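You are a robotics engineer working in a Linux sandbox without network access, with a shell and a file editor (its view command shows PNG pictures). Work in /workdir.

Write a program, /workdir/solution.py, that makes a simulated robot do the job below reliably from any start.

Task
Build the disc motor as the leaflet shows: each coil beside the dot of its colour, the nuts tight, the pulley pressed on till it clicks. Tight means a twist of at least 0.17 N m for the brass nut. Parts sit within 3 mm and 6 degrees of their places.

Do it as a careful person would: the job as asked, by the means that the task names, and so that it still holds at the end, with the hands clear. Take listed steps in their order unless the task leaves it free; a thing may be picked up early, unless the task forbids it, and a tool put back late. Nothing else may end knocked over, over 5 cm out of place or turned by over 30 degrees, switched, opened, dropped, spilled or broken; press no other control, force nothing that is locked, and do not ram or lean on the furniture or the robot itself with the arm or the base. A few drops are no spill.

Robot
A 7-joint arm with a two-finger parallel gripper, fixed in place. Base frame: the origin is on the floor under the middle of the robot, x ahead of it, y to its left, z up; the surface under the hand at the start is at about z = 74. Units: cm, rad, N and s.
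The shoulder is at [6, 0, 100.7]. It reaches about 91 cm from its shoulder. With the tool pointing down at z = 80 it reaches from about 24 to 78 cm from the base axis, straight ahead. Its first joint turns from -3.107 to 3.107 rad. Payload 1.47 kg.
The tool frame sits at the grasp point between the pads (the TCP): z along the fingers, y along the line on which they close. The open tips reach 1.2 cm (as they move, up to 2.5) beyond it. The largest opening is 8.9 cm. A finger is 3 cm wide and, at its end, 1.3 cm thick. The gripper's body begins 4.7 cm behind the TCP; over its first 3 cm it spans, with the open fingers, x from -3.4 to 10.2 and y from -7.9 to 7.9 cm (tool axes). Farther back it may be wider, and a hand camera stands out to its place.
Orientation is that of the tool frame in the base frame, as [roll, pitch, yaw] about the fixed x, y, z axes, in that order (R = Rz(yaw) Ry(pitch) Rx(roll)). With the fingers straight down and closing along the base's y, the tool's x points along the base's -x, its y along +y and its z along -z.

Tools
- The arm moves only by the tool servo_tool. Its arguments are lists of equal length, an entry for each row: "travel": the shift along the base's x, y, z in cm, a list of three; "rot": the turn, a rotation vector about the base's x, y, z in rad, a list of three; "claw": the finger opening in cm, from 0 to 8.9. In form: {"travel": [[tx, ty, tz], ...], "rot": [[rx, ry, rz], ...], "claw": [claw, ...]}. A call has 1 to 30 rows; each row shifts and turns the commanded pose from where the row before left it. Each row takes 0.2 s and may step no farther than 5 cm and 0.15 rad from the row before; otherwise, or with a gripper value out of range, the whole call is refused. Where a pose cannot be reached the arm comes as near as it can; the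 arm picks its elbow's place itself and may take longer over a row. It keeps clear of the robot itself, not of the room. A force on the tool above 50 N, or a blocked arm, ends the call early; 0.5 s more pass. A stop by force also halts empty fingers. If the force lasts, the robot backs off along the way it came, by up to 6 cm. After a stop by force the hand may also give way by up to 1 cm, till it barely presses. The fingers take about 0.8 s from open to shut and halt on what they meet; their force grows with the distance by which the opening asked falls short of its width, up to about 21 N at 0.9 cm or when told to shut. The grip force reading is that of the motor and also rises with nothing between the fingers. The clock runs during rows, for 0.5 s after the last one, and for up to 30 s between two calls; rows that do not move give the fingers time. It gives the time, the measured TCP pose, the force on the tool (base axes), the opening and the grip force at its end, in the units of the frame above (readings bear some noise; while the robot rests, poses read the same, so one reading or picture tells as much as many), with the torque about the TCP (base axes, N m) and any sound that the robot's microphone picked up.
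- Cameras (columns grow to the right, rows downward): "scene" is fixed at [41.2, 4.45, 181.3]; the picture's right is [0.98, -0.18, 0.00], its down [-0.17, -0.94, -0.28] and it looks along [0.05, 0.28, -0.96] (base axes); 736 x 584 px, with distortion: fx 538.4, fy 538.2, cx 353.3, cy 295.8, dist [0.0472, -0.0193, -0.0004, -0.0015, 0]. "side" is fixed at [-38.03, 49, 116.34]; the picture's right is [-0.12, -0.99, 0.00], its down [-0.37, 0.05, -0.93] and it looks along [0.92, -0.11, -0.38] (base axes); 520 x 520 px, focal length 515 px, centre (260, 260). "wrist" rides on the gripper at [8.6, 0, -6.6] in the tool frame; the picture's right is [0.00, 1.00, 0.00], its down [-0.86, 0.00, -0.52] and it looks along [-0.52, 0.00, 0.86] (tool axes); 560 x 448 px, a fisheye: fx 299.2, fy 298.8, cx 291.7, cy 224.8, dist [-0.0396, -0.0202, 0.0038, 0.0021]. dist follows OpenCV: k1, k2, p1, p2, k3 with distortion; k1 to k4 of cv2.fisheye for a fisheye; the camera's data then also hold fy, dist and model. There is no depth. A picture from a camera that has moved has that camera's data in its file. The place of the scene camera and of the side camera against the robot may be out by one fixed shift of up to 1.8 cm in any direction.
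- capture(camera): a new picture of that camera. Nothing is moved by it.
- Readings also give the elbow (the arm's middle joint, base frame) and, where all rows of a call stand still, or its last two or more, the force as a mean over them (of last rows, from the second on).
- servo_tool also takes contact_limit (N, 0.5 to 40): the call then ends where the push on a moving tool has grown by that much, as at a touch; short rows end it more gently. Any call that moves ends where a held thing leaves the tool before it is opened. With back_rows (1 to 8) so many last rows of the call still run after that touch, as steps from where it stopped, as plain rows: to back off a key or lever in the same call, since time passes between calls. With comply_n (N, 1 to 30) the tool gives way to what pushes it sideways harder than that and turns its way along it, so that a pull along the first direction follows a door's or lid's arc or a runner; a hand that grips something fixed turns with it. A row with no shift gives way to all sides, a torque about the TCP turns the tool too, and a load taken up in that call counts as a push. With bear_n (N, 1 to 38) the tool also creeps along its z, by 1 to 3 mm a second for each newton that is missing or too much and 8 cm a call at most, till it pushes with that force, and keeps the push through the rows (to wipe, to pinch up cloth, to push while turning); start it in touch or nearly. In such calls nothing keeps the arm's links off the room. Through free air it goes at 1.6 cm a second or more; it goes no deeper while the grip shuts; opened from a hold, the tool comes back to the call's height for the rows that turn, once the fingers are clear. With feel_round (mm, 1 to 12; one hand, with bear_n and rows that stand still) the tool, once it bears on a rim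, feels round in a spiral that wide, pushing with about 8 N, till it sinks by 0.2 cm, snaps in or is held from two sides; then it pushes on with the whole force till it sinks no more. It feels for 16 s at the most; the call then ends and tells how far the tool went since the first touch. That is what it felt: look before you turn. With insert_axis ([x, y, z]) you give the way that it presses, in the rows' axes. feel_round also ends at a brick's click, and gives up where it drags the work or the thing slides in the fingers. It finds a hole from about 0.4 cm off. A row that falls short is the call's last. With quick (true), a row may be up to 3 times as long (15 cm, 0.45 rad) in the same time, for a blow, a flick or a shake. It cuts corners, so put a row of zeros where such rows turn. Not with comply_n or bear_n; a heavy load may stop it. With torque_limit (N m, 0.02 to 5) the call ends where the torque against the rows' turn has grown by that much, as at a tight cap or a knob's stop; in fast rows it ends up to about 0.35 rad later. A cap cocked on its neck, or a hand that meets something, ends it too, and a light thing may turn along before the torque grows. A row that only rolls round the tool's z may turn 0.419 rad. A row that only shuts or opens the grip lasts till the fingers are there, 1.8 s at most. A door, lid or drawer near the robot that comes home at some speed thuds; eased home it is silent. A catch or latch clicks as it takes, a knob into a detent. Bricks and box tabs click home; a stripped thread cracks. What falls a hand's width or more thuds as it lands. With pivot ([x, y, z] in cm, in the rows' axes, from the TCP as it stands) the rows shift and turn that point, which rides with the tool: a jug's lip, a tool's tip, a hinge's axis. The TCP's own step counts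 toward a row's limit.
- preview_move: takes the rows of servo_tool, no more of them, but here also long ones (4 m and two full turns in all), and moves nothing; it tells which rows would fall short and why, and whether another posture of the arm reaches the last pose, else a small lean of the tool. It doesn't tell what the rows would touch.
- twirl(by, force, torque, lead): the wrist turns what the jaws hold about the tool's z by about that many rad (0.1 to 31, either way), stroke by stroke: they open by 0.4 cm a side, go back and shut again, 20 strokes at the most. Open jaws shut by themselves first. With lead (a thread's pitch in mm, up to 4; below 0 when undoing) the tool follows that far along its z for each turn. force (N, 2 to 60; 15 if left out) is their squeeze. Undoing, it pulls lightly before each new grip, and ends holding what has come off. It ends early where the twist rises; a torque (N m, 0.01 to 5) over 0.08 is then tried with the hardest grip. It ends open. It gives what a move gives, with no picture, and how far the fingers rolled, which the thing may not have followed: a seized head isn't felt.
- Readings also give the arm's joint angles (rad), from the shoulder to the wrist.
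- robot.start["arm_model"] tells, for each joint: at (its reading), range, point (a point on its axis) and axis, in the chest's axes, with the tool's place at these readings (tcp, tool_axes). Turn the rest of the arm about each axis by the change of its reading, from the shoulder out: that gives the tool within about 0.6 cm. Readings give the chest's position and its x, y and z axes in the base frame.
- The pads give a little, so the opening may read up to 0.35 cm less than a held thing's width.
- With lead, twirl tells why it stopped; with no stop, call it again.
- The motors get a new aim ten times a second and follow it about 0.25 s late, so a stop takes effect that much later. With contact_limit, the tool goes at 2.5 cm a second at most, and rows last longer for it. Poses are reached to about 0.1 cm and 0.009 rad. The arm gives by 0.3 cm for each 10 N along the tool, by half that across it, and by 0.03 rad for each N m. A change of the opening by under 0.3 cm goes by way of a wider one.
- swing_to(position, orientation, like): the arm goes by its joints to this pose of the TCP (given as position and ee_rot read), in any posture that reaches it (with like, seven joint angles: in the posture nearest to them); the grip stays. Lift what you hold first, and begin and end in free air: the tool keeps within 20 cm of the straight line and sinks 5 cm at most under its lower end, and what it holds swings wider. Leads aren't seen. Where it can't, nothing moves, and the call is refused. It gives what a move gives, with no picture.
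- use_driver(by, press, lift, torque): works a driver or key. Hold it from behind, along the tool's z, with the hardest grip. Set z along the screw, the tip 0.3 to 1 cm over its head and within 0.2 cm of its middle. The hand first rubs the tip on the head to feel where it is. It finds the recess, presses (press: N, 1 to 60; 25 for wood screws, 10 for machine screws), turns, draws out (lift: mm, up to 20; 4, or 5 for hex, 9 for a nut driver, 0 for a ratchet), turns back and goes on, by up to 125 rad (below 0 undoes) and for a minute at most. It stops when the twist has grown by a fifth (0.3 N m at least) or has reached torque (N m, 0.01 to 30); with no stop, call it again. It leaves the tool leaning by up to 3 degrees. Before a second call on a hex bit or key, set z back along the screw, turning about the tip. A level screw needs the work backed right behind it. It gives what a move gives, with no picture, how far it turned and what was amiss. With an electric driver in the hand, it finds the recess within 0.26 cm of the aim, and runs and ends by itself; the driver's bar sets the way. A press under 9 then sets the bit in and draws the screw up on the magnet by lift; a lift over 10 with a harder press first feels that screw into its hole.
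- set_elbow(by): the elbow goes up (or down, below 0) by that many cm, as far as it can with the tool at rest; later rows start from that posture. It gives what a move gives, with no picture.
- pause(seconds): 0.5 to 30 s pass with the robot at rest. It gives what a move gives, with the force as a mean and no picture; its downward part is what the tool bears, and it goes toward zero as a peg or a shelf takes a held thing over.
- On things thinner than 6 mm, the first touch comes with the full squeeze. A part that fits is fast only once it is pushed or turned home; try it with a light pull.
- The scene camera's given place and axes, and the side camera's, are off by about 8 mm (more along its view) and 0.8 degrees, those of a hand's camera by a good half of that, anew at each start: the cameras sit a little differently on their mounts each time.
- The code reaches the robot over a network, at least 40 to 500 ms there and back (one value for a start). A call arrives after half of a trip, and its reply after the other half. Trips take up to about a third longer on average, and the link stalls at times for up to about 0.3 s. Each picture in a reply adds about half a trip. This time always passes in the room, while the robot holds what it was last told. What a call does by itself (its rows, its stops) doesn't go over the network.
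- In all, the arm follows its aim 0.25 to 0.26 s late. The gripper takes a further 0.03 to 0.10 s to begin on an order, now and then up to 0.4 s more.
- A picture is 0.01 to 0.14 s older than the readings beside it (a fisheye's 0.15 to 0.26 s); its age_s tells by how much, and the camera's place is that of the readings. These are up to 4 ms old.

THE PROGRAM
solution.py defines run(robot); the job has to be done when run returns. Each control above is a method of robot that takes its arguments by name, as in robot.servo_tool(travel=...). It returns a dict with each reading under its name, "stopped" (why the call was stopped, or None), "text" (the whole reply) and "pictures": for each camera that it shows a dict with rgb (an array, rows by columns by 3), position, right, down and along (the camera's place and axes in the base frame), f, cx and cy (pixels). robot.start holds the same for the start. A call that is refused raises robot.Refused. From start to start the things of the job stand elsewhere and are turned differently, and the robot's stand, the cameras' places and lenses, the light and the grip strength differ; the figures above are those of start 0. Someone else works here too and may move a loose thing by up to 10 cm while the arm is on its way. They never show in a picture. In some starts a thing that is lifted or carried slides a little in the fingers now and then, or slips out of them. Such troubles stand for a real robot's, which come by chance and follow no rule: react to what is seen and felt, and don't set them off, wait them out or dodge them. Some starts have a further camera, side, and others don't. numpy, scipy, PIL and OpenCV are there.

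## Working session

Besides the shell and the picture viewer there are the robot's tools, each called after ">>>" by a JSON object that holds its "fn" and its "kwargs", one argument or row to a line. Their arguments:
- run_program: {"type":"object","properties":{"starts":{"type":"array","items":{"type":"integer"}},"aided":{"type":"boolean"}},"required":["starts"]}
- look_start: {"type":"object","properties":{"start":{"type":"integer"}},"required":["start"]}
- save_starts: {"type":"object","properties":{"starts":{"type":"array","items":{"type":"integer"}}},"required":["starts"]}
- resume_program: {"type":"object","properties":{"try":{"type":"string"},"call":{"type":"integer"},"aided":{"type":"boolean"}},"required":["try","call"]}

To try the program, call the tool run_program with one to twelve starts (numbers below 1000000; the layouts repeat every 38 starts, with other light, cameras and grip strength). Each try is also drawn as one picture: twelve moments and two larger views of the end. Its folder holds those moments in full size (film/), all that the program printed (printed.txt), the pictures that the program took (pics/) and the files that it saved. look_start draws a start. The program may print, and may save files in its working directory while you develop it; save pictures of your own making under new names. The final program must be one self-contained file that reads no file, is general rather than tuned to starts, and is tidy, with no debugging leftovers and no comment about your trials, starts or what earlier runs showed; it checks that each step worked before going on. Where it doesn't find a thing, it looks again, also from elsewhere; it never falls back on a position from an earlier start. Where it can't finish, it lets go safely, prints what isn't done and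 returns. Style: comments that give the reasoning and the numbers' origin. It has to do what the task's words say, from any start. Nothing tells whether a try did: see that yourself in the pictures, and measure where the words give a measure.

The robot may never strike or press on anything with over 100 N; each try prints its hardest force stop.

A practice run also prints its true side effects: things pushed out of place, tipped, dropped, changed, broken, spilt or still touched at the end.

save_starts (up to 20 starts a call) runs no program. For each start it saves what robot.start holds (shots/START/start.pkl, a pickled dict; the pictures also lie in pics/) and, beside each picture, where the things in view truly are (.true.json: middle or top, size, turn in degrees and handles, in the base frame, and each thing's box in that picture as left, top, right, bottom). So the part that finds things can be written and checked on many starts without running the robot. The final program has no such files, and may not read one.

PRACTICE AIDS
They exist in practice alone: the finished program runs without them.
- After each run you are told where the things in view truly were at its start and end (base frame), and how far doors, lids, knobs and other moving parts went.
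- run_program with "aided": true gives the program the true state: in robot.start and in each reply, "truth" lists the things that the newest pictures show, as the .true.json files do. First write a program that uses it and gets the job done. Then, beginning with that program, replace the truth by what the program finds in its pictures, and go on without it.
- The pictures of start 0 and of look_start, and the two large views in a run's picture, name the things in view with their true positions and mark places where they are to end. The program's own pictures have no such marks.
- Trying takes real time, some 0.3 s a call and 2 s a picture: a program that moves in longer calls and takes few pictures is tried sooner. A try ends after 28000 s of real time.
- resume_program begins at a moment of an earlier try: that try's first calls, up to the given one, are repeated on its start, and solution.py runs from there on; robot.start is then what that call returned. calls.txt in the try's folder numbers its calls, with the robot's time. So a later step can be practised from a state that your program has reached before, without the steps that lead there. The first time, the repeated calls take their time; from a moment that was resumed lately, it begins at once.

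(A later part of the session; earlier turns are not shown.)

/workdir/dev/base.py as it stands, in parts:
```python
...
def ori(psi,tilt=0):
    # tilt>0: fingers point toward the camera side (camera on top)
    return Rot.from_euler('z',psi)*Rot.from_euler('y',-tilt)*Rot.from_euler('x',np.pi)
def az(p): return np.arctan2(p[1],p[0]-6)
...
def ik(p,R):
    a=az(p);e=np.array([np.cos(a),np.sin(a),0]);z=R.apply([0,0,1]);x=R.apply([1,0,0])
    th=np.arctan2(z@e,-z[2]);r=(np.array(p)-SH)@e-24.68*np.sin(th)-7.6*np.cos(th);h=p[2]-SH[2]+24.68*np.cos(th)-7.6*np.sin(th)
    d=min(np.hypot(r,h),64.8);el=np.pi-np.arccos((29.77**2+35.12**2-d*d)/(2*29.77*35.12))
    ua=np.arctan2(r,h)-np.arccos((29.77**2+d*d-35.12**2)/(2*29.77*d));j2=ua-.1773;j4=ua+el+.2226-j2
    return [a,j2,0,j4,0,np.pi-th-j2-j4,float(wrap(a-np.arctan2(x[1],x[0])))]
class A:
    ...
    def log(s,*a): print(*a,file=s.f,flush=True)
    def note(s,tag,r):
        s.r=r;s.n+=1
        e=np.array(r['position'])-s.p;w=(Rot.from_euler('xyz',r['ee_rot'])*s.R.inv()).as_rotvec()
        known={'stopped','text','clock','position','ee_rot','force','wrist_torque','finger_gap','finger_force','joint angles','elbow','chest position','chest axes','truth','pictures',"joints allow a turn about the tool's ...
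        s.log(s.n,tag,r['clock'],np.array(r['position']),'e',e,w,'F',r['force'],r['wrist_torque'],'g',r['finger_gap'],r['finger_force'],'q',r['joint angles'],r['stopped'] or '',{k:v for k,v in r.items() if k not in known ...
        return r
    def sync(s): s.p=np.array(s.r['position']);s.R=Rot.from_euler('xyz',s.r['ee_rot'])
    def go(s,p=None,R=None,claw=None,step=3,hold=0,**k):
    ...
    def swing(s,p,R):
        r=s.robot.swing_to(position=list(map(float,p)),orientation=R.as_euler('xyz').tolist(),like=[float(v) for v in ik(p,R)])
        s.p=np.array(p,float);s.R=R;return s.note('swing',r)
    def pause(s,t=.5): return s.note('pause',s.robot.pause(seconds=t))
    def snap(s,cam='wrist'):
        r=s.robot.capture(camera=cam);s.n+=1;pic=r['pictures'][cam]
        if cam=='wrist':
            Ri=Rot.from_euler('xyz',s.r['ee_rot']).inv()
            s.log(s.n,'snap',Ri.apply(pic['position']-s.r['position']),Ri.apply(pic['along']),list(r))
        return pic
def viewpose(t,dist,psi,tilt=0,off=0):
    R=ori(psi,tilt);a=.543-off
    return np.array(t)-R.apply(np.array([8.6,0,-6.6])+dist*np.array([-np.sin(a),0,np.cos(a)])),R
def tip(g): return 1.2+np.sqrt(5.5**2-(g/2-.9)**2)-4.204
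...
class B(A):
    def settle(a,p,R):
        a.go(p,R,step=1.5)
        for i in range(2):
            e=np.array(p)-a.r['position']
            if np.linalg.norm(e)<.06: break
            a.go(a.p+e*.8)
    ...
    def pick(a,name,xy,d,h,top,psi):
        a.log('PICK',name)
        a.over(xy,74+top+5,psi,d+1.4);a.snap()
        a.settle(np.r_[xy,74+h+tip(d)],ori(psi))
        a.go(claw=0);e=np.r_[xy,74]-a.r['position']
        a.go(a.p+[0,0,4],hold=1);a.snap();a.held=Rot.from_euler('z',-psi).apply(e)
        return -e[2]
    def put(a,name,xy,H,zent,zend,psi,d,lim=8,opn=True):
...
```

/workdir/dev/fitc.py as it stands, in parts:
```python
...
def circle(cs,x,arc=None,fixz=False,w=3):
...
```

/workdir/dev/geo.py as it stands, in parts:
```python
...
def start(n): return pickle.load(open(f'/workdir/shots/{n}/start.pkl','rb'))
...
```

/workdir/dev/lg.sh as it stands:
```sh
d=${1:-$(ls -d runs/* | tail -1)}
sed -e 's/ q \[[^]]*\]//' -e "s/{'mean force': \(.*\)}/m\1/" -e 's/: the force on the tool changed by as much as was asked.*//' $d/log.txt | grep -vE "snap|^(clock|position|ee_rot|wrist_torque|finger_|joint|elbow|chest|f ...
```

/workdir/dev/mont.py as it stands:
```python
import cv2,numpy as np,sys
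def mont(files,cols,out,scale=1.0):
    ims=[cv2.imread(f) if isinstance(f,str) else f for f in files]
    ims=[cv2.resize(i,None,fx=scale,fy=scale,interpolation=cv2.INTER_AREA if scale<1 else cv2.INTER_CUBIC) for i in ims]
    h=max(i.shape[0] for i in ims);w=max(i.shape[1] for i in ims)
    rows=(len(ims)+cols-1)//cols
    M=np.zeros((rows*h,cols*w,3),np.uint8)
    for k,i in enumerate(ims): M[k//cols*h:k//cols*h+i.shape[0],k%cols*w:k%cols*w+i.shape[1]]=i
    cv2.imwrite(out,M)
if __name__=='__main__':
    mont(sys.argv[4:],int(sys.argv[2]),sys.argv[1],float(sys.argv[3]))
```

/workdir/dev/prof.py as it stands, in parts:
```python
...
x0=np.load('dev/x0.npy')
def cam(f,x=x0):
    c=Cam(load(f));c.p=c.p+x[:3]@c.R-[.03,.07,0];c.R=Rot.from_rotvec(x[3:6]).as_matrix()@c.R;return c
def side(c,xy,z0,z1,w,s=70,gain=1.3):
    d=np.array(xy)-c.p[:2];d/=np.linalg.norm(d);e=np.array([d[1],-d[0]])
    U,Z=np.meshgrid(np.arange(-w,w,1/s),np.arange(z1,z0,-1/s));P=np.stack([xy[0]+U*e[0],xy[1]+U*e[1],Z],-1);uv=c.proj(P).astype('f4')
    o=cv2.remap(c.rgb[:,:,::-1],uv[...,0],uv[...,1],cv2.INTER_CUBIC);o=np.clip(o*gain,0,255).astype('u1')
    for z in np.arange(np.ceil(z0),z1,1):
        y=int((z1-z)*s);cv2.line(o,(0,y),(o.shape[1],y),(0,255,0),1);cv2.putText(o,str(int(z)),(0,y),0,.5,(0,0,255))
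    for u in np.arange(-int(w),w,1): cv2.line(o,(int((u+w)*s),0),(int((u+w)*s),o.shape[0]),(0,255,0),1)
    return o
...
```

View /workdir/v/a.png

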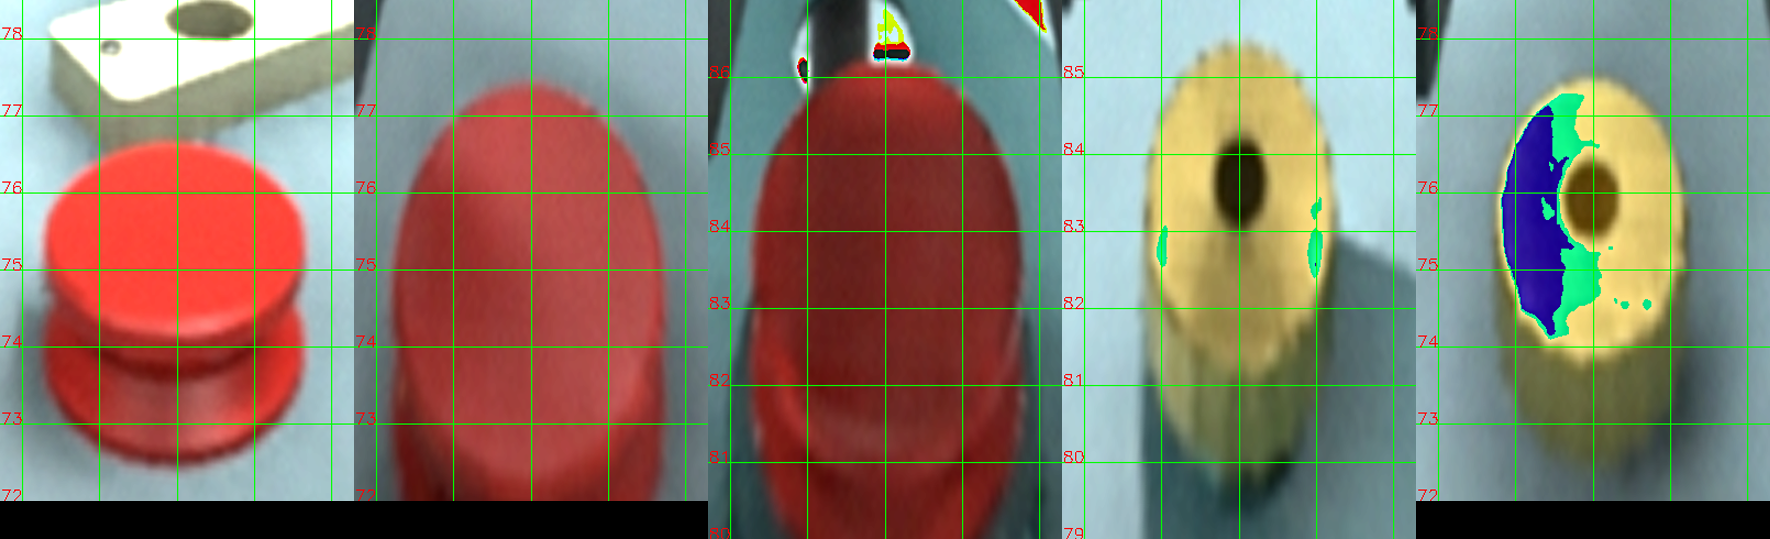

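```bash
cd /workdir; cat dev/base.py > solution.py; cat >> solution.py <<'E'
def run(robot):
    a=B(robot);t0=time.time();a.claw=3.5
    c=np.array([43.39,30.115]);Y=np.radians(137.95)
    S=lambda r,t:c+r*np.array([np.cos(Y+np.radians(t)),np.sin(Y+np.radians(t))])
    a.swing([43,30,95],ori(az(c)))
    p=(62.6,0);H=a.pick('nut',p,2.5,.9,2,az(p));a.put('nut',S(8,90),H,83,82.0,az(S(8,90))+2.7,2.5,lim=4,opn=False)
    def rows(L,**k):
        r=robot.servo_tool(travel=[[0,0,l[0]] for l in L],rot=[[0,0,l[1]] for l in L],claw=[l[2] for l in L],**k);a.note('rows',r);return r
    for i in range(10):
        r=rows([(-.087,0,0)]+[(0,-.419,0)]*13,torque_limit=.1)
        if r['stopped']: break
        r=rows([(0,0,3.4)]+[(0,.419,3.4)]*13+[(0,0,0)])
    a.pause()
    a.sync();a.claw=0
    j=a.r['joint angles'][6]
    if j>1.5: rows([(0,0,3.4)]+[(0,.419,3.4)]*5+[(0,0,0)])
    for lim in (.2,.25):
        r=rows([(0,-.04,0)]*20,torque_limit=lim);a.pause()
    r=robot.twirl(by=1,lead=1.0,torque=.24);a.note('twirl',r)
    a.sync();a.claw=3.5;a.go(a.p+[0,0,5]);a.snap()
    p=(26.98,58.17);H=a.pick('pulley',p,3.4,.3,1.6,az(p));a.put('pulley',c,H,84.2,82.6,az(c),3.4,lim=8,opn=False);a.snap()
    a.go(claw=4.2);a.go(a.p+[0,0,5]);a.snap();a.go(claw=0)
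    a.settle(np.r_[c,88],ori(az(c)))
    for lim in (4,15,25,35):
        r=a.go(a.p-[0,0,1.5],step=.15,contact_limit=lim);a.log(r['text'])
    a.go(a.p+[0,0,4],claw=0);a.go(claw=5);a.snap();a.snap('side')
    a.log(time.time()-t0)
E
```

```text
(no output)
```

>>> {"fn": "resume_program", "kwargs": {
  "try": "runs/006_start0",
  "call": 490
}}

```text
start 0: the program ran to its end; ended at 670 s after 73 calls; force stops 1, the hardest at 51 N; side effects: none; picture: runs/008_start0/film.png
truly, at the start (base frame, cm): stator plate middle [43.4, 30.1, 78.5], turned 138.0 degrees; red pole coil middle [30.1, 24.2, 75.2], turned 144.0 degrees; yellow pole coil middle [17.2, 34.6, 75.2], turned -85.0 degrees; blue pole coil middle [13.8, 53.8, 75.2], turned 131.0 degrees; red pole coil middle [36.9, 43.8, 75.2], turned -67.0 degrees; yellow pole coil middle [22.2, 43.1, 75.2], turned -129.0 degrees; blue pole coil middle [11.7, 45.5, 75.2], turned -49.0 degrees; ball bearing middle [25.7, 47.6, 74.6], turned -57.0 degrees; ball bearing middle [39.7, 70.2, 74.6], turned 21.0 degrees; motor shaft middle [43.3, 48.6, 78.2], turned -45.0 degrees; rotor disc middle [52.8, 6.4, 75.0], turned -50.0 degrees; spacer sleeve middle [60.8, 36.8, 76.6], turned 150.0 degrees; spacer sleeve middle [55.3, 37.9, 76.6], turned -70.0 degrees; spacer sleeve middle [37.3, 59.5, 76.6], turned 110.0 degrees; bearing plate middle [68.4, 18.0, 74.6], turned 43.0 degrees; brass nut middle [62.6, 0.0, 75.0], turned -31.0 degrees
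truly, at the end (base frame, cm): stator plate middle [43.4, 30.1, 78.5], turned 138.0 degrees; red pole coil middle [40.1, 33.0, 77.0], turned 150.0 degrees; yellow pole coil middle [39.2, 28.7, 77.0], turned -57.0 degrees; blue pole coil middle [42.4, 25.8, 77.0], turned 34.0 degrees; red pole coil middle [46.7, 27.2, 77.0], turned -73.0 degrees; yellow pole coil middle [47.5, 31.4, 77.0], turned -89.0 degrees; blue pole coil middle [44.4, 34.4, 77.0], turned -144.0 degrees; ball bearing middle [43.5, 30.1, 82.0], turned -9.0 degrees; rotor disc middle [43.5, 30.0, 79.6], turned -19.0 degrees; spacer sleeve middle [51.3, 28.4, 78.4], turned 59.0 degrees; spacer sleeve middle [38.1, 24.1, 78.4], turned 84.0 degrees; spacer sleeve middle [41.0, 37.6, 78.4], turned -21.0 degrees; bearing plate middle [42.8, 32.0, 81.6], turned 18.0 degrees; brass nut middle [38.1, 24.1, 82.7], turned 139.0 degrees; brass nut middle [68.8, -6.1, 75.0], turned 118.0 degrees; brass nut middle [69.4, -12.5, 75.0], turned -58.0 degrees
```

```bash
cd /workdir; W=260 bash dev/lg.sh | tail -n +10 | grep -vE "swing" | sed 's/ e \[[^]]*\]//'
```

```text
PUT nut entry 86.34 end 85.34
11 go 546.6 [62.53 -0.2 91.89] [ 0.002 0.002 -0.002] F [-1.0, 0.5, -0.4] [0.02, 0.02, -0.02] g 2.46 20.9 
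13 go 551.5 [38.05 24.21 87.79] [-0.002 0.002 -0.004] F [-0.1, -1.2, 0.4] [-0.01, 0.02, 0.03] g 2.46 21.3 
14 go 552.3 [38.01 24.12 86.7 ] [-0.002 0.002 -0.004] F [-1.2, -0.4, -0.6] [0.01, 0.01, -0.03] g 2.46 21.2 
15 go 553.2 [38.18 24.22 86.72] [-0.002 0.002 -0.004] F [-0.2, 0.1, -0.7] [0.05, 0.04, 0.02] g 2.46 20.7 
16 go 554.0 [38.16 24.21 86.72] [-0.002 0.002 -0.004] F [-0.2, 0.4, -0.7] [0.0, 0.02, 0.01] g 2.46 21.0 
18 go 555.9 [38.14 24.18 85.61] [ 0. 0.002 -0.004] F [-0.4, 0.6, 0.0] [0.04, 0.01, 0.0] g 2.46 20.7 stopped in row 6
19 rows 559.3 [38.1 24.2 85.52] [0.004 0. 0.84 ] F [-2.7, 0.1, 1.1] [-0.02, 0.0, 0.01] g 2.46 20.5 
20 rows 563.9 [38.03 24.14 85.51] [-0.001 0.002 0.009] F [1.9, -0.8, 0.5] [-0.04, -0.04, -0.01] g 2.47 20.9 
21 rows 567.4 [38.04 24.11 85.41] [ 0. -0.002 0.834] F [-1.4, -2.9, 0.6] [-0.14, 0.01, 0.01] g 2.47 20.9 
22 rows 571.8 [38.12 24.15 85.45] [ 0.001 -0.002 0.005] F [-0.4, -2.1, 0.4] [-0.05, 0.0, 0.02] g 2.51 21.1 
23 rows 575.2 [38.07 24.18 85.35] [ 0.001 -0.002 0.838] F [2.9, -0.4, 0.4] [-0.01, 0.01, -0.02] g 2.51 21.1 
24 rows 580.0 [38.12 24.14 85.4 ] [ 0.001 -0.002 0.004] F [0.2, -2.6, 1.2] [-0.07, -0.02, 0.0] g 2.51 21.0 
25 rows 583.5 [38.09 24.18 85.31] [0.004 0. 0.843] F [-0.9, -0.3, -0.3] [0.02, -0.04, 0.03] g 2.51 20.6 
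26 rows 587.9 [38.15 24.17 85.2 ] [-0.002 -0. 0.007] F [0.5, -1.4, 0.6] [-0.05, 0.0, 0.02] g 2.46 20.4 
27 rows 592.1 [38.12 24.21 85.09] [ 0.003 -0. 0.838] F [0.5, -1.8, -2.3] [0.03, -0.1, 0.02] g 2.46 21.0 
28 rows 596.5 [38.18 24.17 85.32] [-0.001 -0.004 0.006] F [1.0, -3.6, 0.6] [-0.12, 0.0, 0.03] g 2.45 21.0 
29 rows 600.7 [38.11 24.24 85.22] [-0.001 -0.003 0.837] F [1.9, 0.4, 1.6] [0.01, 0.06, -0.06] g 2.45 21.5 
30 rows 605.1 [38.03 24.12 85.13] [0.001 0. 0.009] F [0.4, -0.5, 0.5] [-0.05, -0.01, 0.03] g 2.45 20.4 
31 rows 608.7 [38.1 24.15 85.03] [ 0.004 -0.002 1.043] F [0.3, 0.7, -0.1] [0.0, 0.05, -0.1] g 2.4 20.6 stopped in row 14: the torque grew by the amount asked; the commanded pose is now the measured one {'stopped in row 14': 'the torque gr
32 pause 609.8 [38.1 24.15 85.03] [ 0.004 -0.002 1.046] F [0.0, 1.5, 0.6] [0.04, 0.04, -0.05] g 2.4 20.7 m[0.7, 0.82, 0.31]
33 rows 612.7 [38.15 24.17 85.08] [-0.001 0.004 2.096] F [1.3, -2.4, 1.8] [-0.05, -0.01, -0.03] g 2.4 20.7 
34 rows 613.7 [38.11 24.15 85.09] [-0.002 0.002 2.061] F [0.0, -0.5, -0.4] [0.02, -0.02, -0.15] g 2.4 20.7 stopped in row 3: the torque grew by the amount asked; the commanded pose is now the measured one {'stopped in row 3': 'the torque grew 
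35 pause 614.8 [38.11 24.15 85.09] [-0.002 0.002 2.064] F [0.4, -0.3, -0.5] [0.02, -0.02, -0.1] g 2.4 21.4 m[-0.38, -0.47, 0.04]
36 rows 616.0 [38.12 24.15 85.09] [-0. 0. 2.007] F [0.2, 0.1, -0.1] [0.01, -0.03, -0.1] g 2.43 21.2 stopped in row 3: the torque grew by the amount asked; the commanded pose is now the measured one {'stopped in row 3': 'the torque grew by the 
37 pause 617.3 [38.12 24.15 85.09] [-0.001 -0.001 2.01 ] F [0.4, -0.7, 0.2] [-0.02, 0.02, -0.01] g 2.43 21.2 m[0.3, -0.04, 0.18]
38 twirl 628.6 [38.09 24.14 85.09] [-0. 0.003 1.919] F [0.4, 1.0, -0.3] [0.01, -0.02, 0.03] g 3.75 0.0 the twist at the wrist rose to the torque asked for m[-0.15, -0.02, -0.17], 'fingers rolled': 0.017, 'strokes': 2
39 go 629.7 [38.18 24.19 89.97] [ 0.002 -0.001 -0. ] F [0.2, 0.8, 0.5] [0.0, -0.01, -0.01] g 3.5 0.1 
PICK pulley
41 go 630.7 [38.17 24.09 91.74] [ 0.002 -0.001 -0. ] F [-1.6, -0.5, 1.1] [0.03, -0.03, 0.02] g 3.5 0.1 
43 go 634.0 [27.18 58.21 80.42] [-0. -0. 0.002] F [-0.8, 0.7, 0.2] [0.0, -0.04, -0.01] g 4.77 0.1 
45 go 635.5 [26.98 58.04 76.6 ] [-0. -0. 0.002] F [-0.9, -0.1, -1.0] [-0.03, 0.01, -0.01] g 4.77 0.2 
46 go 636.3 [27. 58.18 76.77] [-0. -0. 0.002] F [0.0, -0.2, 0.2] [0.02, 0.01, 0.02] g 4.77 0.0 
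47 go 637.5 [26.99 58.18 76.77] [-0. -0. 0.002] F [-0.5, 0.8, 0.9] [0.01, 0.01, 0.0] g 3.34 21.2 m[-0.02, 0.1, -0.46]
48 go 638.8 [26.87 58.11 80.85] [-0. -0. 0.002] F [0.4, -0.1, -1.1] [-0.02, 0.01, 0.0] g 3.34 20.8 
PUT pulley entry 86.97 end 85.36999999999999
50 go 641.1 [26.95 58.2 91.99] [-0. -0. 0.002] F [0.7, -1.1, -0.2] [-0.02, 0.0, 0.02] g 3.34 20.7 
52 go 645.2 [43.36 30.24 88.49] [-0. 0.003 -0.001] F [0.9, -0.3, 0.1] [0.0, -0.01, -0.03] g 3.34 21.0 
53 go 646.1 [43.29 30.18 87.26] [-0. 0.003 -0.001] F [-0.1, -0.6, 0.2] [0.0, -0.01, 0.01] g 3.34 20.6 
54 go 646.9 [43.38 30.15 87.26] [-0. 0.003 -0.002] F [0.2, -1.0, -0.6] [0.03, -0.02, -0.03] g 3.34 20.5 
55 go 647.7 [43.37 30.05 87.46] [-0. 0.003 -0.001] F [0.0, 0.1, -0.1] [0.01, 0.0, 0.02] g 3.34 21.1 
57 go 650.7 [43.5 30.09 85.68] [ 0.01 -0.001 -0.001] F [-0.1, 1.8, -0.2] [0.07, -0.03, 0.01] g 3.34 21.1 stopped in row 9
59 go 652.1 [43.47 29.96 85.66] [-0.008 0.002 -0. ] F [0.1, 0.2, -0.3] [-0.01, -0.02, 0.05] g 4.24 0.1 m[-0.11, 0.53, -0.27]
60 go 653.1 [43.51 30.07 90.56] [-0.007 0.001 -0. ] F [-0.3, -0.2, 0.3] [0.03, -0.06, 0.0] g 4.24 0.2 
62 go 654.5 [43.53 30.09 90.61] [-0.008 0.002 -0. ] F [0.0, 0.6, -0.4] [0.02, 0.0, 0.03] g 0.0 13.4 m[0.05, -0.01, 0.01]
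63 go 655.5 [43.61 29.99 88. ] [-0.005 0.001 -0.001] F [0.7, -0.2, 0.2] [-0.02, 0.0, 0.02] g 0.0 13.6 
64 go 656.3 [43.34 30.15 87.89] [-0.006 0. -0.001] F [-0.7, -0.2, -0.1] [0.03, -0.03, -0.01] g 0.0 13.4 
65 go 657.3 [43.32 30.11 88.03] [-0.005 0.001 0.001] F [0.2, -0.3, -0.3] [-0.02, 0.0, 0.02] g 0.0 13.1 
66 go 660.0 [43.3 30.12 86.93] [-0.005 0.001 -0.001] F [0.5, -0.1, 1.6] [0.0, 0.01, 0.01] g 0.0 15.1 stopped in row 10
stopped in row 10
67 go 662.2 [43.32 30.26 86.92] [-0.001 -0.001 0. ] F [0.0, 0.0, 0.1] [0.0, -0.04, 0.01] g 0.0 15.0 stopped in row 8
stopped in row 8
68 go 664.8 [43.5 30.38 86.89] [ 0.003 -0.002 0.002] F [-4.6, -3.8, 23.3] [-0.25, 0.32, -0.03] g 0.0 15.0 
69 go 667.3 [43.56 30.53 86.91] [-0.001 -0.001 0.002] F [0.1, -1.8, 3.4] [-0.08, 0.09, -0.01] g 0.0 15.0 stopped in row 10: the force on the tool passed its limit at 51 N (the readings are from after the stop); the commanded pose is now the 
stops so far: 1, the hardest at 51 N
stopped in row 10: the force on the tool passed its limit at 51 N (the readings are from after the stop); the commanded pose is now the measured one
70 go 668.3 [43.57 30.44 90.86] [ 0.001 -0.002 0. ] F [-0.3, -0.1, -0.2] [-0.01, -0.02, 0.01] g 0.0 13.3 {'stops so far': '1, the hardest at 51 N'}
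71 go 669.8 [43.59 30.45 90.88] [ 0.001 -0.002 0. ] F [0.0, -0.2, 0.0] [0.0, 0.0, -0.02] g 5.01 0.1 m[0.19, 0.24, 0.06], 'stops so far': '1, the hardest at 51 N'
344.86334681510925
```

```bash
cd /workdir; grep -i -E "click|sound|heard" runs/008_start0/log.txt runs/00[567]*/log.txt | cut -c1-600; grep -E "^57 " runs/008_start0/log.txt | cut -c150-; tail -22 runs/008_start0/calls.txt | head -12; ls runs/008_start0/pics/*.png | xargs -n1 basename | tr '\n' ' '; cat > dev/t.py <<'E'
import sys,glob; sys.path.insert(0,'dev')
from fitc import *
F=sorted(glob.glob('runs/008_start0/pics/*wrist.png'))
for f in (F[-2],F[-1]):
    for z in (84.3,84.5): print(circle([cam(f)],[43.4,30.1,z,1.65],(-1.3,1.3),w=4,fixz=True))
ims=[cv2.resize(np.clip(cv2.imread(f)[130:380,170:420]*1.8,0,255).astype('u1'),None,fx=2,fy=2,interpolation=cv2.INTER_CUBIC) for f in F[-5:]]
s=sorted(glob.glob('runs/008_start0/pics/*side.png'))[-1]
ims.append(cv2.resize(cv2.imread(s)[210:335,255:380],None,fx=4,fy=4,interpolation=cv2.INTER_CUBIC))
mont(ims,3,'v/a.png')
E
python3 dev/t.py
```

```text
runs/008_start0/log.txt:57 go 650.7 [43.5  30.09 85.68] e [-0.004  0.034  0.534] [ 0.01  -0.001 -0.001] F [-0.1, 1.8, -0.2] [0.07, -0.03, 0.01] g 3.34 21.1 q [0.709, 0.176, -0.035, 2.166, 0.019, 0.792, -0.017] stopped in row 9: the force on the tool changed by as much as was asked; the commanded pose now lies on the row's line, as far along as the tool got {'heard': 'snap', 'stopped in row 9': "the force on the tool changed by as much as was asked; the commanded pose now lies on the row's line, as far along as the tool got"}
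-0.035, 2.166, 0.019, 0.792, -0.017] stopped in row 9: the force on the tool changed by as much as was asked; the commanded pose now lies on the row's line, as far along as the tool got {'heard': 'snap', 'stopped in row 9': "the force on the tool changed by as much as was asked; the commanded pose now lies on the row's line, as far along as the tool got"}
542 645.2 s servo_tool
543 646.1 s servo_tool
544 646.9 s servo_tool
545 647.7 s servo_tool
546 647.9 s capture
547 650.7 s servo_tool
548 650.8 s capture
549 652.1 s servo_tool
550 653.1 s servo_tool
551 653.2 s capture
552 654.5 s servo_tool
553 655.5 s servo_tool
541_side.png 545_wrist.png 551_wrist.png 558_wrist.png 584_wrist.png 588_wrist.png 593_wrist.png 600_wrist.png 602_wrist.png 605_wrist.png 617_wrist.png 618_side.png (array([43.315, 29.911, 84.3  ,  1.664]), np.float64(0.11143167302091306))
(array([43.417, 29.996, 84.5  ,  1.643]), np.float64(0.13667653702135507))
(array([43.451, 30.007, 84.3  ,  1.678]), np.float64(0.2764360740529825))
(array([43.548, 30.091, 84.5  ,  1.652]), np.float64(0.2549909499873794))
```

View /workdir/v/a.png

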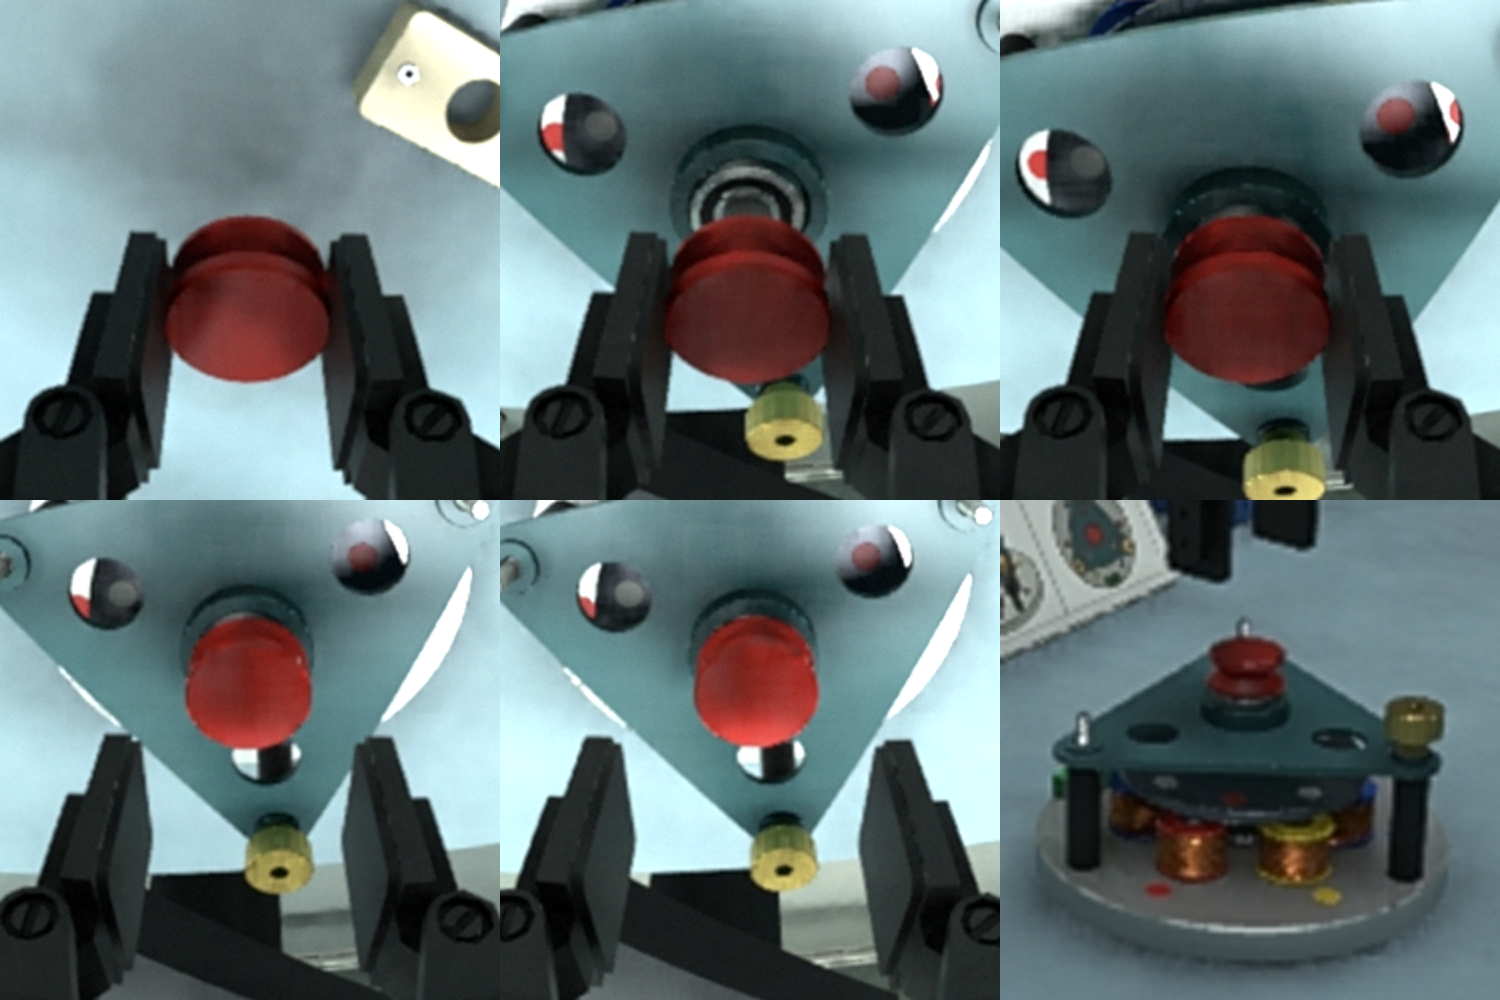

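```bash
cd /workdir
cat dev/base.py > solution.py; cat >> solution.py <<'E'
def run(robot):
    a=B(robot);t0=time.time();D=[]
    T=robot.start['truth']
    def shot(tag):
        p=a.snap();D.append(dict(tag=tag,pic={k:v for k,v in p.items() if k!='rgb'},jpg=None,tcp=a.r['position'],rot=a.r['ee_rot'],gap=a.r['finger_gap']))
    a.go(np.r_[a.p[:2],110])
    A=[-35,-5,25,55,85]
    if az(a.p)>.45: A=A[::-1]
    for d in A:
        t=np.radians(d);p=[6+50*np.cos(t),50*np.sin(t),107]
        if d==A[0]: a.swing(p,ori(t,.543))
        else: a.go(p,ori(t,.543),step=4.5,hold=1)
        shot('survey')
    c=np.array([t['centre'] for t in T if t['name']=='stator plate'][0]);c[2]=75.8;z=az(c)
    for k,tilt in [(0,.45),(0,0),(2,0),(-2,0)]:
        p,R=viewpose(c,22,z+k,tilt,.15)
        a.swing(p,R);shot('cal')
    seen={}
    for t in T[1:]:
        n=t['name'];p=np.array(t['centre']);r=np.hypot(p[0]-6,p[1])
        if seen.get(n,0)>=(2 if n in('ball bearing',) else 1): continue
        seen[n]=seen.get(n,0)+1
        tilt=0 if r<68 else .5
        q=np.r_[p[:2],89]
        if tilt: q[:2]-=max(5,r-77)*np.array([np.cos(az(p)),np.sin(az(p))])
        try:
            a.swing(q,ori(az(p)+(0 if tilt else np.random.uniform(-2,2)),tilt));shot(n)
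        except robot.Refused as e: a.log(e)
    pickle.dump(D,open('shots.pkl','wb'))
    a.log(time.time()-t0)
E
```

```text
(no output)
```

>>> {"fn": "run_program", "kwargs": {
  "starts": [1,4,14,25,34,22],
  "aided": true
}}

```text
start 1: the program ran to its end; ended at 50 s after 39 calls; force stops 0; side effects: none; picture: runs/009_start1/film.png
truly, at the start (base frame, cm): stator plate middle [35.4, 23.6, 78.5], turned 122.0 degrees; red pole coil middle [21.9, 33.9, 75.2], turned -73.0 degrees; yellow pole coil middle [14.2, 43.5, 75.2], turned -40.0 degrees; blue pole coil middle [18.9, 48.2, 75.2], turned -18.0 degrees; red pole coil middle [29.2, 40.4, 75.2], turned 87.0 degrees; yellow pole coil middle [26.1, 52.6, 75.2], turned 99.0 degrees; blue pole coil middle [11.1, 57.3, 75.2], turned -173.0 degrees; ball bearing middle [33.1, 54.5, 74.6], turned 67.0 degrees; ball bearing middle [44.4, 43.5, 74.6], turned 34.0 degrees; motor shaft middle [39.8, 52.2, 78.2], turned -45.0 degrees; rotor disc middle [49.1, 9.8, 75.0], turned -46.0 degrees; spacer sleeve middle [21.1, 60.2, 76.6], turned -123.0 degrees; spacer sleeve middle [19.6, 54.8, 76.6], turned 123.0 degrees; spacer sleeve middle [34.6, 49.1, 76.6], turned 5.0 degrees; bearing plate middle [71.1, 12.1, 74.6], turned -131.0 degrees; brass nut middle [57.7, 2.6, 75.0], turned -120.0 degrees
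truly, at the end (base frame, cm): stator plate middle [35.4, 23.6, 78.5], turned 122.0 degrees; red pole coil middle [21.9, 33.9, 75.2], turned -73.0 degrees; yellow pole coil middle [14.2, 43.5, 75.2], turned -40.0 degrees; blue pole coil middle [18.9, 48.2, 75.2], turned -18.0 degrees; red pole coil middle [29.2, 40.4, 75.2], turned 87.0 degrees; yellow pole coil middle [26.1, 52.6, 75.2], turned 99.0 degrees; blue pole coil middle [11.1, 57.3, 75.2], turned -173.0 degrees; ball bearing middle [33.1, 54.5, 74.6], turned 67.0 degrees; ball bearing middle [44.4, 43.5, 74.6], turned 34.0 degrees; motor shaft middle [39.8, 52.2, 78.2], turned -45.0 degrees; rotor disc middle [49.1, 9.8, 75.0], turned -46.0 degrees; spacer sleeve middle [21.1, 60.2, 76.6], turned -123.0 degrees; spacer sleeve middle [19.6, 54.8, 76.6], turned 123.0 degrees; spacer sleeve middle [34.6, 49.1, 76.6], turned 5.0 degrees; bearing plate middle [71.1, 12.1, 74.6], turned -131.0 degrees; brass nut middle [57.7, 2.6, 75.0], turned -120.0 degrees

start 4: the program ran to its end; ended at 51 s after 39 calls; force stops 0; side effects: none; picture: runs/009_start4/film.png
truly, at the start (base frame, cm): stator plate middle [49.0, 37.3, 78.5], turned -48.0 degrees; red pole coil middle [30.0, 37.1, 75.2], turned 11.0 degrees; yellow pole coil middle [38.3, 50.1, 75.2], turned -56.0 degrees; blue pole coil middle [15.0, 52.2, 75.2], turned -103.0 degrees; red pole coil middle [34.2, 42.4, 75.2], turned 104.0 degrees; yellow pole coil middle [22.6, 50.1, 75.2], turned -16.0 degrees; blue pole coil middle [28.9, 56.3, 75.2], turned 75.0 degrees; ball bearing middle [38.5, 62.3, 74.6], turned -118.0 degrees; ball bearing middle [42.7, 22.5, 74.6], turned 151.0 degrees; motor shaft middle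 [46.8, 59.2, 78.2], turned -45.0 degrees; rotor disc middle [57.2, 19.9, 75.0], turned -37.0 degrees; spacer sleeve middle [46.2, 74.7, 76.6], turned -131.0 degrees; spacer sleeve middle [48.4, 55.7, 76.6], turned 78.0 degrees; spacer sleeve middle [52.8, 53.7, 76.6], turned -42.0 degrees; bearing plate middle [74.0, 28.4, 74.6], turned -54.0 degrees; brass nut middle [60.5, 8.5, 75.0], turned -132.0 degrees
truly, at the end (base frame, cm): stator plate middle [49.0, 37.3, 78.5], turned -48.0 degrees; red pole coil middle [30.0, 37.1, 75.2], turned 11.0 degrees; yellow pole coil middle [38.3, 50.1, 75.2], turned -56.0 degrees; blue pole coil middle [15.0, 52.2, 75.2], turned -103.0 degrees; red pole coil middle [34.2, 42.4, 75.2], turned 104.0 degrees; yellow pole coil middle [22.6, 50.1, 75.2], turned -16.0 degrees; blue pole coil middle [28.9, 56.3, 75.2], turned 75.0 degrees; ball bearing middle [38.5, 62.3, 74.6], turned -118.0 degrees; ball bearing middle [42.7, 22.5, 74.6], turned 151.0 degrees; motor shaft middle [46.8, 59.2, 78.2], turned -45.0 degrees; rotor disc middle [57.2, 19.9, 75.0], turned -37.0 degrees; spacer sleeve middle [46.2, 74.7, 76.6], turned -131.0 degrees; spacer sleeve middle [48.4, 55.7, 76.6], turned 78.0 degrees; spacer sleeve middle [52.8, 53.7, 76.6], turned -42.0 degrees; bearing plate middle [74.0, 28.4, 74.6], turned -54.0 degrees; brass nut middle [60.5, 8.5, 75.0], turned -132.0 degrees

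start 14: the program ran to its end; ended at 57 s after 39 calls; force stops 0; side effects: none; picture: runs/009_start14/film.png
truly, at the start (base frame, cm): stator plate middle [44.1, 11.0, 78.5], turned -90.0 degrees; red pole coil middle [27.3, 17.7, 75.2], turned 82.0 degrees; yellow pole coil middle [28.9, 27.9, 75.2], turned 66.0 degrees; blue pole coil middle [29.3, 51.1, 75.2], turned 94.0 degrees; red pole coil middle [36.8, 24.7, 75.2], turned -106.0 degrees; yellow pole coil middle [48.4, 28.6, 75.2], turned -140.0 degrees; blue pole coil middle [29.3, 40.7, 75.2], turned -158.0 degrees; ball bearing middle [66.1, 24.6, 74.6], turned 19.0 degrees; ball bearing middle [65.8, 33.9, 74.6], turned -137.0 degrees; motor shaft middle [55.0, 23.8, 78.2], turned -90.0 degrees; rotor disc middle [32.2, -11.8, 75.0], turned -83.0 degrees; spacer sleeve middle [44.1, 37.9, 76.6], turned -170.0 degrees; spacer sleeve middle [36.5, 29.3, 76.6], turned 97.0 degrees; spacer sleeve middle [28.7, 34.9, 76.6], turned 78.0 degrees; bearing plate middle [51.4, -10.0, 74.6], turned -90.0 degrees; brass nut middle [33.3, -22.6, 75.0], turned -147.0 degrees
truly, at the end (base frame, cm): stator plate middle [44.1, 11.0, 78.5], turned -90.0 degrees; red pole coil middle [27.3, 17.7, 75.2], turned 82.0 degrees; yellow pole coil middle [28.9, 27.9, 75.2], turned 66.0 degrees; blue pole coil middle [29.3, 51.1, 75.2], turned 94.0 degrees; red pole coil middle [36.8, 24.7, 75.2], turned -106.0 degrees; yellow pole coil middle [48.4, 28.6, 75.2], turned -140.0 degrees; blue pole coil middle [29.3, 40.7, 75.2], turned -158.0 degrees; ball bearing middle [66.1, 24.6, 74.6], turned 19.0 degrees; ball bearing middle [65.8, 33.9, 74.6], turned -137.0 degrees; motor shaft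 middle [55.0, 23.8, 78.2], turned -90.0 degrees; rotor disc middle [32.2, -11.8, 75.0], turned -83.0 degrees; spacer sleeve middle [44.1, 37.9, 76.6], turned -170.0 degrees; spacer sleeve middle [36.5, 29.3, 76.6], turned 97.0 degrees; spacer sleeve middle [28.7, 34.9, 76.6], turned 78.0 degrees; bearing plate middle [51.4, -10.0, 74.6], turned -90.0 degrees; brass nut middle [33.3, -22.6, 75.0], turned -147.0 degrees

start 25: the program ran to its end; ended at 45 s after 39 calls; force stops 0; side effects: none; picture: runs/009_start25/film.png
truly, at the start (base frame, cm): stator plate middle [56.0, 27.9, 78.5], turned -41.0 degrees; red pole coil middle [36.9, 33.6, 75.2], turned -54.0 degrees; yellow pole coil middle [30.3, 36.7, 75.2], turned 144.0 degrees; blue pole coil middle [27.6, 44.7, 75.2], turned 32.0 degrees; red pole coil middle [39.4, 38.8, 75.2], turned -58.0 degrees; yellow pole coil middle [35.5, 43.1, 75.2], turned 63.0 degrees; blue pole coil middle [42.6, 54.2, 75.2], turned 154.0 degrees; ball bearing middle [45.8, 46.2, 74.6], turned -177.0 degrees; ball bearing middle [62.9, 39.9, 74.6], turned 115.0 degrees; motor shaft middle [53.9, 52.2, 78.2], turned -45.0 degrees; rotor disc middle [71.0, 11.8, 75.0], turned -46.0 degrees; spacer sleeve middle [39.7, 62.9, 76.6], turned 128.0 degrees; spacer sleeve middle [45.1, 35.5, 76.6], turned -162.0 degrees; spacer sleeve middle [48.6, 50.6, 76.6], turned -31.0 degrees; bearing plate middle [91.7, 18.1, 74.6], turned -33.0 degrees; brass nut middle [76.7, 5.0, 75.0], turned -22.0 degrees
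truly, at the end (base frame, cm): stator plate middle [56.0, 27.9, 78.5], turned -41.0 degrees; red pole coil middle [36.9, 33.6, 75.2], turned -54.0 degrees; yellow pole coil middle [30.3, 36.7, 75.2], turned 144.0 degrees; blue pole coil middle [27.6, 44.7, 75.2], turned 32.0 degrees; red pole coil middle [39.4, 38.8, 75.2], turned -58.0 degrees; yellow pole coil middle [35.5, 43.1, 75.2], turned 63.0 degrees; blue pole coil middle [42.6, 54.2, 75.2], turned 154.0 degrees; ball bearing middle [45.8, 46.2, 74.6], turned -177.0 degrees; ball bearing middle [62.9, 39.9, 74.6], turned 115.0 degrees; motor shaft middle [53.9, 52.2, 78.2], turned -45.0 degrees; rotor disc middle [71.0, 11.8, 75.0], turned -46.0 degrees; spacer sleeve middle [39.7, 62.9, 76.6], turned 128.0 degrees; spacer sleeve middle [45.1, 35.5, 76.6], turned -162.0 degrees; spacer sleeve middle [48.6, 50.6, 76.6], turned -31.0 degrees; bearing plate middle [91.7, 18.1, 74.6], turned -33.0 degrees; brass nut middle [76.7, 5.0, 75.0], turned -22.0 degrees

start 34: the program ran to its end; ended at 53 s after 39 calls; force stops 0; side effects: none; picture: runs/009_start34/film.png
truly, at the start (base frame, cm): stator plate middle [64.2, 37.0, 78.5], turned -41.0 degrees; red pole coil middle [40.2, 36.7, 75.2], turned -25.0 degrees; yellow pole coil middle [32.8, 42.3, 75.2], turned -80.0 degrees; blue pole coil middle [26.9, 47.1, 75.2], turned -49.0 degrees; red pole coil middle [45.0, 41.5, 75.2], turned -173.0 degrees; yellow pole coil middle [43.0, 53.6, 75.2], turned 176.0 degrees; blue pole coil middle [28.7, 65.4, 75.2], turned 41.0 degrees; ball bearing middle [24.9, 61.4, 74.6], turned 103.0 degrees; ball bearing middle [53.3, 67.3, 74.6], turned -129.0 degrees; motor shaft middle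 [53.9, 52.2, 78.2], turned -45.0 degrees; rotor disc middle [58.4, 15.0, 75.0], turned -19.0 degrees; spacer sleeve middle [31.8, 59.8, 76.6], turned -133.0 degrees; spacer sleeve middle [46.3, 21.0, 76.6], turned 152.0 degrees; spacer sleeve middle [39.5, 45.7, 76.6], turned -172.0 degrees; bearing plate middle [87.4, 15.8, 74.6], turned 0.0 degrees; brass nut middle [70.7, 4.0, 75.0], turned 62.0 degrees
truly, at the end (base frame, cm): stator plate middle [64.2, 37.0, 78.5], turned -41.0 degrees; red pole coil middle [40.2, 36.7, 75.2], turned -25.0 degrees; yellow pole coil middle [32.8, 42.3, 75.2], turned -80.0 degrees; blue pole coil middle [26.9, 47.1, 75.2], turned -49.0 degrees; red pole coil middle [45.0, 41.5, 75.2], turned -173.0 degrees; yellow pole coil middle [43.0, 53.6, 75.2], turned 176.0 degrees; blue pole coil middle [28.7, 65.4, 75.2], turned 41.0 degrees; ball bearing middle [24.9, 61.4, 74.6], turned 103.0 degrees; ball bearing middle [53.3, 67.3, 74.6], turned -129.0 degrees; motor shaft middle [53.9, 52.2, 78.2], turned -45.0 degrees; rotor disc middle [58.4, 15.0, 75.0], turned -19.0 degrees; spacer sleeve middle [31.8, 59.8, 76.6], turned -133.0 degrees; spacer sleeve middle [46.3, 21.0, 76.6], turned 152.0 degrees; spacer sleeve middle [39.5, 45.7, 76.6], turned -172.0 degrees; bearing plate middle [87.4, 15.8, 74.6], turned 0.0 degrees; brass nut middle [70.7, 4.0, 75.0], turned 62.0 degrees

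start 22: the program ran to its end; ended at 65 s after 39 calls; force stops 0; side effects: none; picture: runs/009_start22/film.png
truly, at the start (base frame, cm): stator plate middle [36.8, 27.5, 78.5], turned -31.0 degrees; red pole coil middle [20.4, 38.6, 75.2], turned -45.0 degrees; yellow pole coil middle [13.3, 41.1, 75.2], turned -133.0 degrees; blue pole coil middle [2.6, 50.5, 75.2], turned 18.0 degrees; red pole coil middle [32.9, 47.3, 75.2], turned -21.0 degrees; yellow pole coil middle [21.7, 44.5, 75.2], turned -52.0 degrees; blue pole coil middle [13.8, 49.3, 75.2], turned 13.0 degrees; ball bearing middle [49.7, 47.8, 74.6], turned 152.0 degrees; ball bearing middle [44.1, 42.6, 74.6], turned 45.0 degrees; motor shaft middle [39.8, 52.2, 78.2], turned -45.0 degrees; rotor disc middle [50.8, 12.9, 75.0], turned -41.0 degrees; spacer sleeve middle [20.6, 63.9, 76.6], turned 142.0 degrees; spacer sleeve middle [31.2, 73.1, 76.6], turned 137.0 degrees; spacer sleeve middle [59.3, 40.6, 76.6], turned -12.0 degrees; bearing plate middle [65.5, 24.5, 74.6], turned -44.0 degrees; brass nut middle [57.3, 3.9, 75.0], turned 127.0 degrees
truly, at the end (base frame, cm): stator plate middle [36.8, 27.5, 78.5], turned -31.0 degrees; red pole coil middle [20.4, 38.6, 75.2], turned -45.0 degrees; yellow pole coil middle [13.3, 41.1, 75.2], turned -133.0 degrees; blue pole coil middle [2.6, 50.5, 75.2], turned 18.0 degrees; red pole coil middle [32.9, 47.3, 75.2], turned -21.0 degrees; yellow pole coil middle [21.7, 44.5, 75.2], turned -52.0 degrees; blue pole coil middle [13.8, 49.3, 75.2], turned 13.0 degrees; ball bearing middle [49.7, 47.8, 74.6], turned 152.0 degrees; ball bearing middle [44.1, 42.6, 74.6], turned 45.0 degrees; motor shaft middle [39.8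, 52.2, 78.2], turned -45.0 degrees; rotor disc middle [50.8, 12.9, 75.0], turned -41.0 degrees; spacer sleeve middle [20.6, 63.9, 76.6], turned 142.0 degrees; spacer sleeve middle [31.2, 73.1, 76.6], turned 137.0 degrees; spacer sleeve middle [59.3, 40.6, 76.6], turned -12.0 degrees; bearing plate middle [65.5, 24.5, 74.6], turned -44.0 degrees; brass nut middle [57.3, 3.9, 75.0], turned 127.0 degrees
```

```bash
cd /workdir; tail -qn1 runs/0{09,1}*/log.txt
```

```text
76.67967510223389
81.72520542144775
83.45009994506836
70.02507829666138
75.15528893470764
73.70717120170593tail: cannot open 'runs/01*/log.txt' for reading: No such file or directory
```

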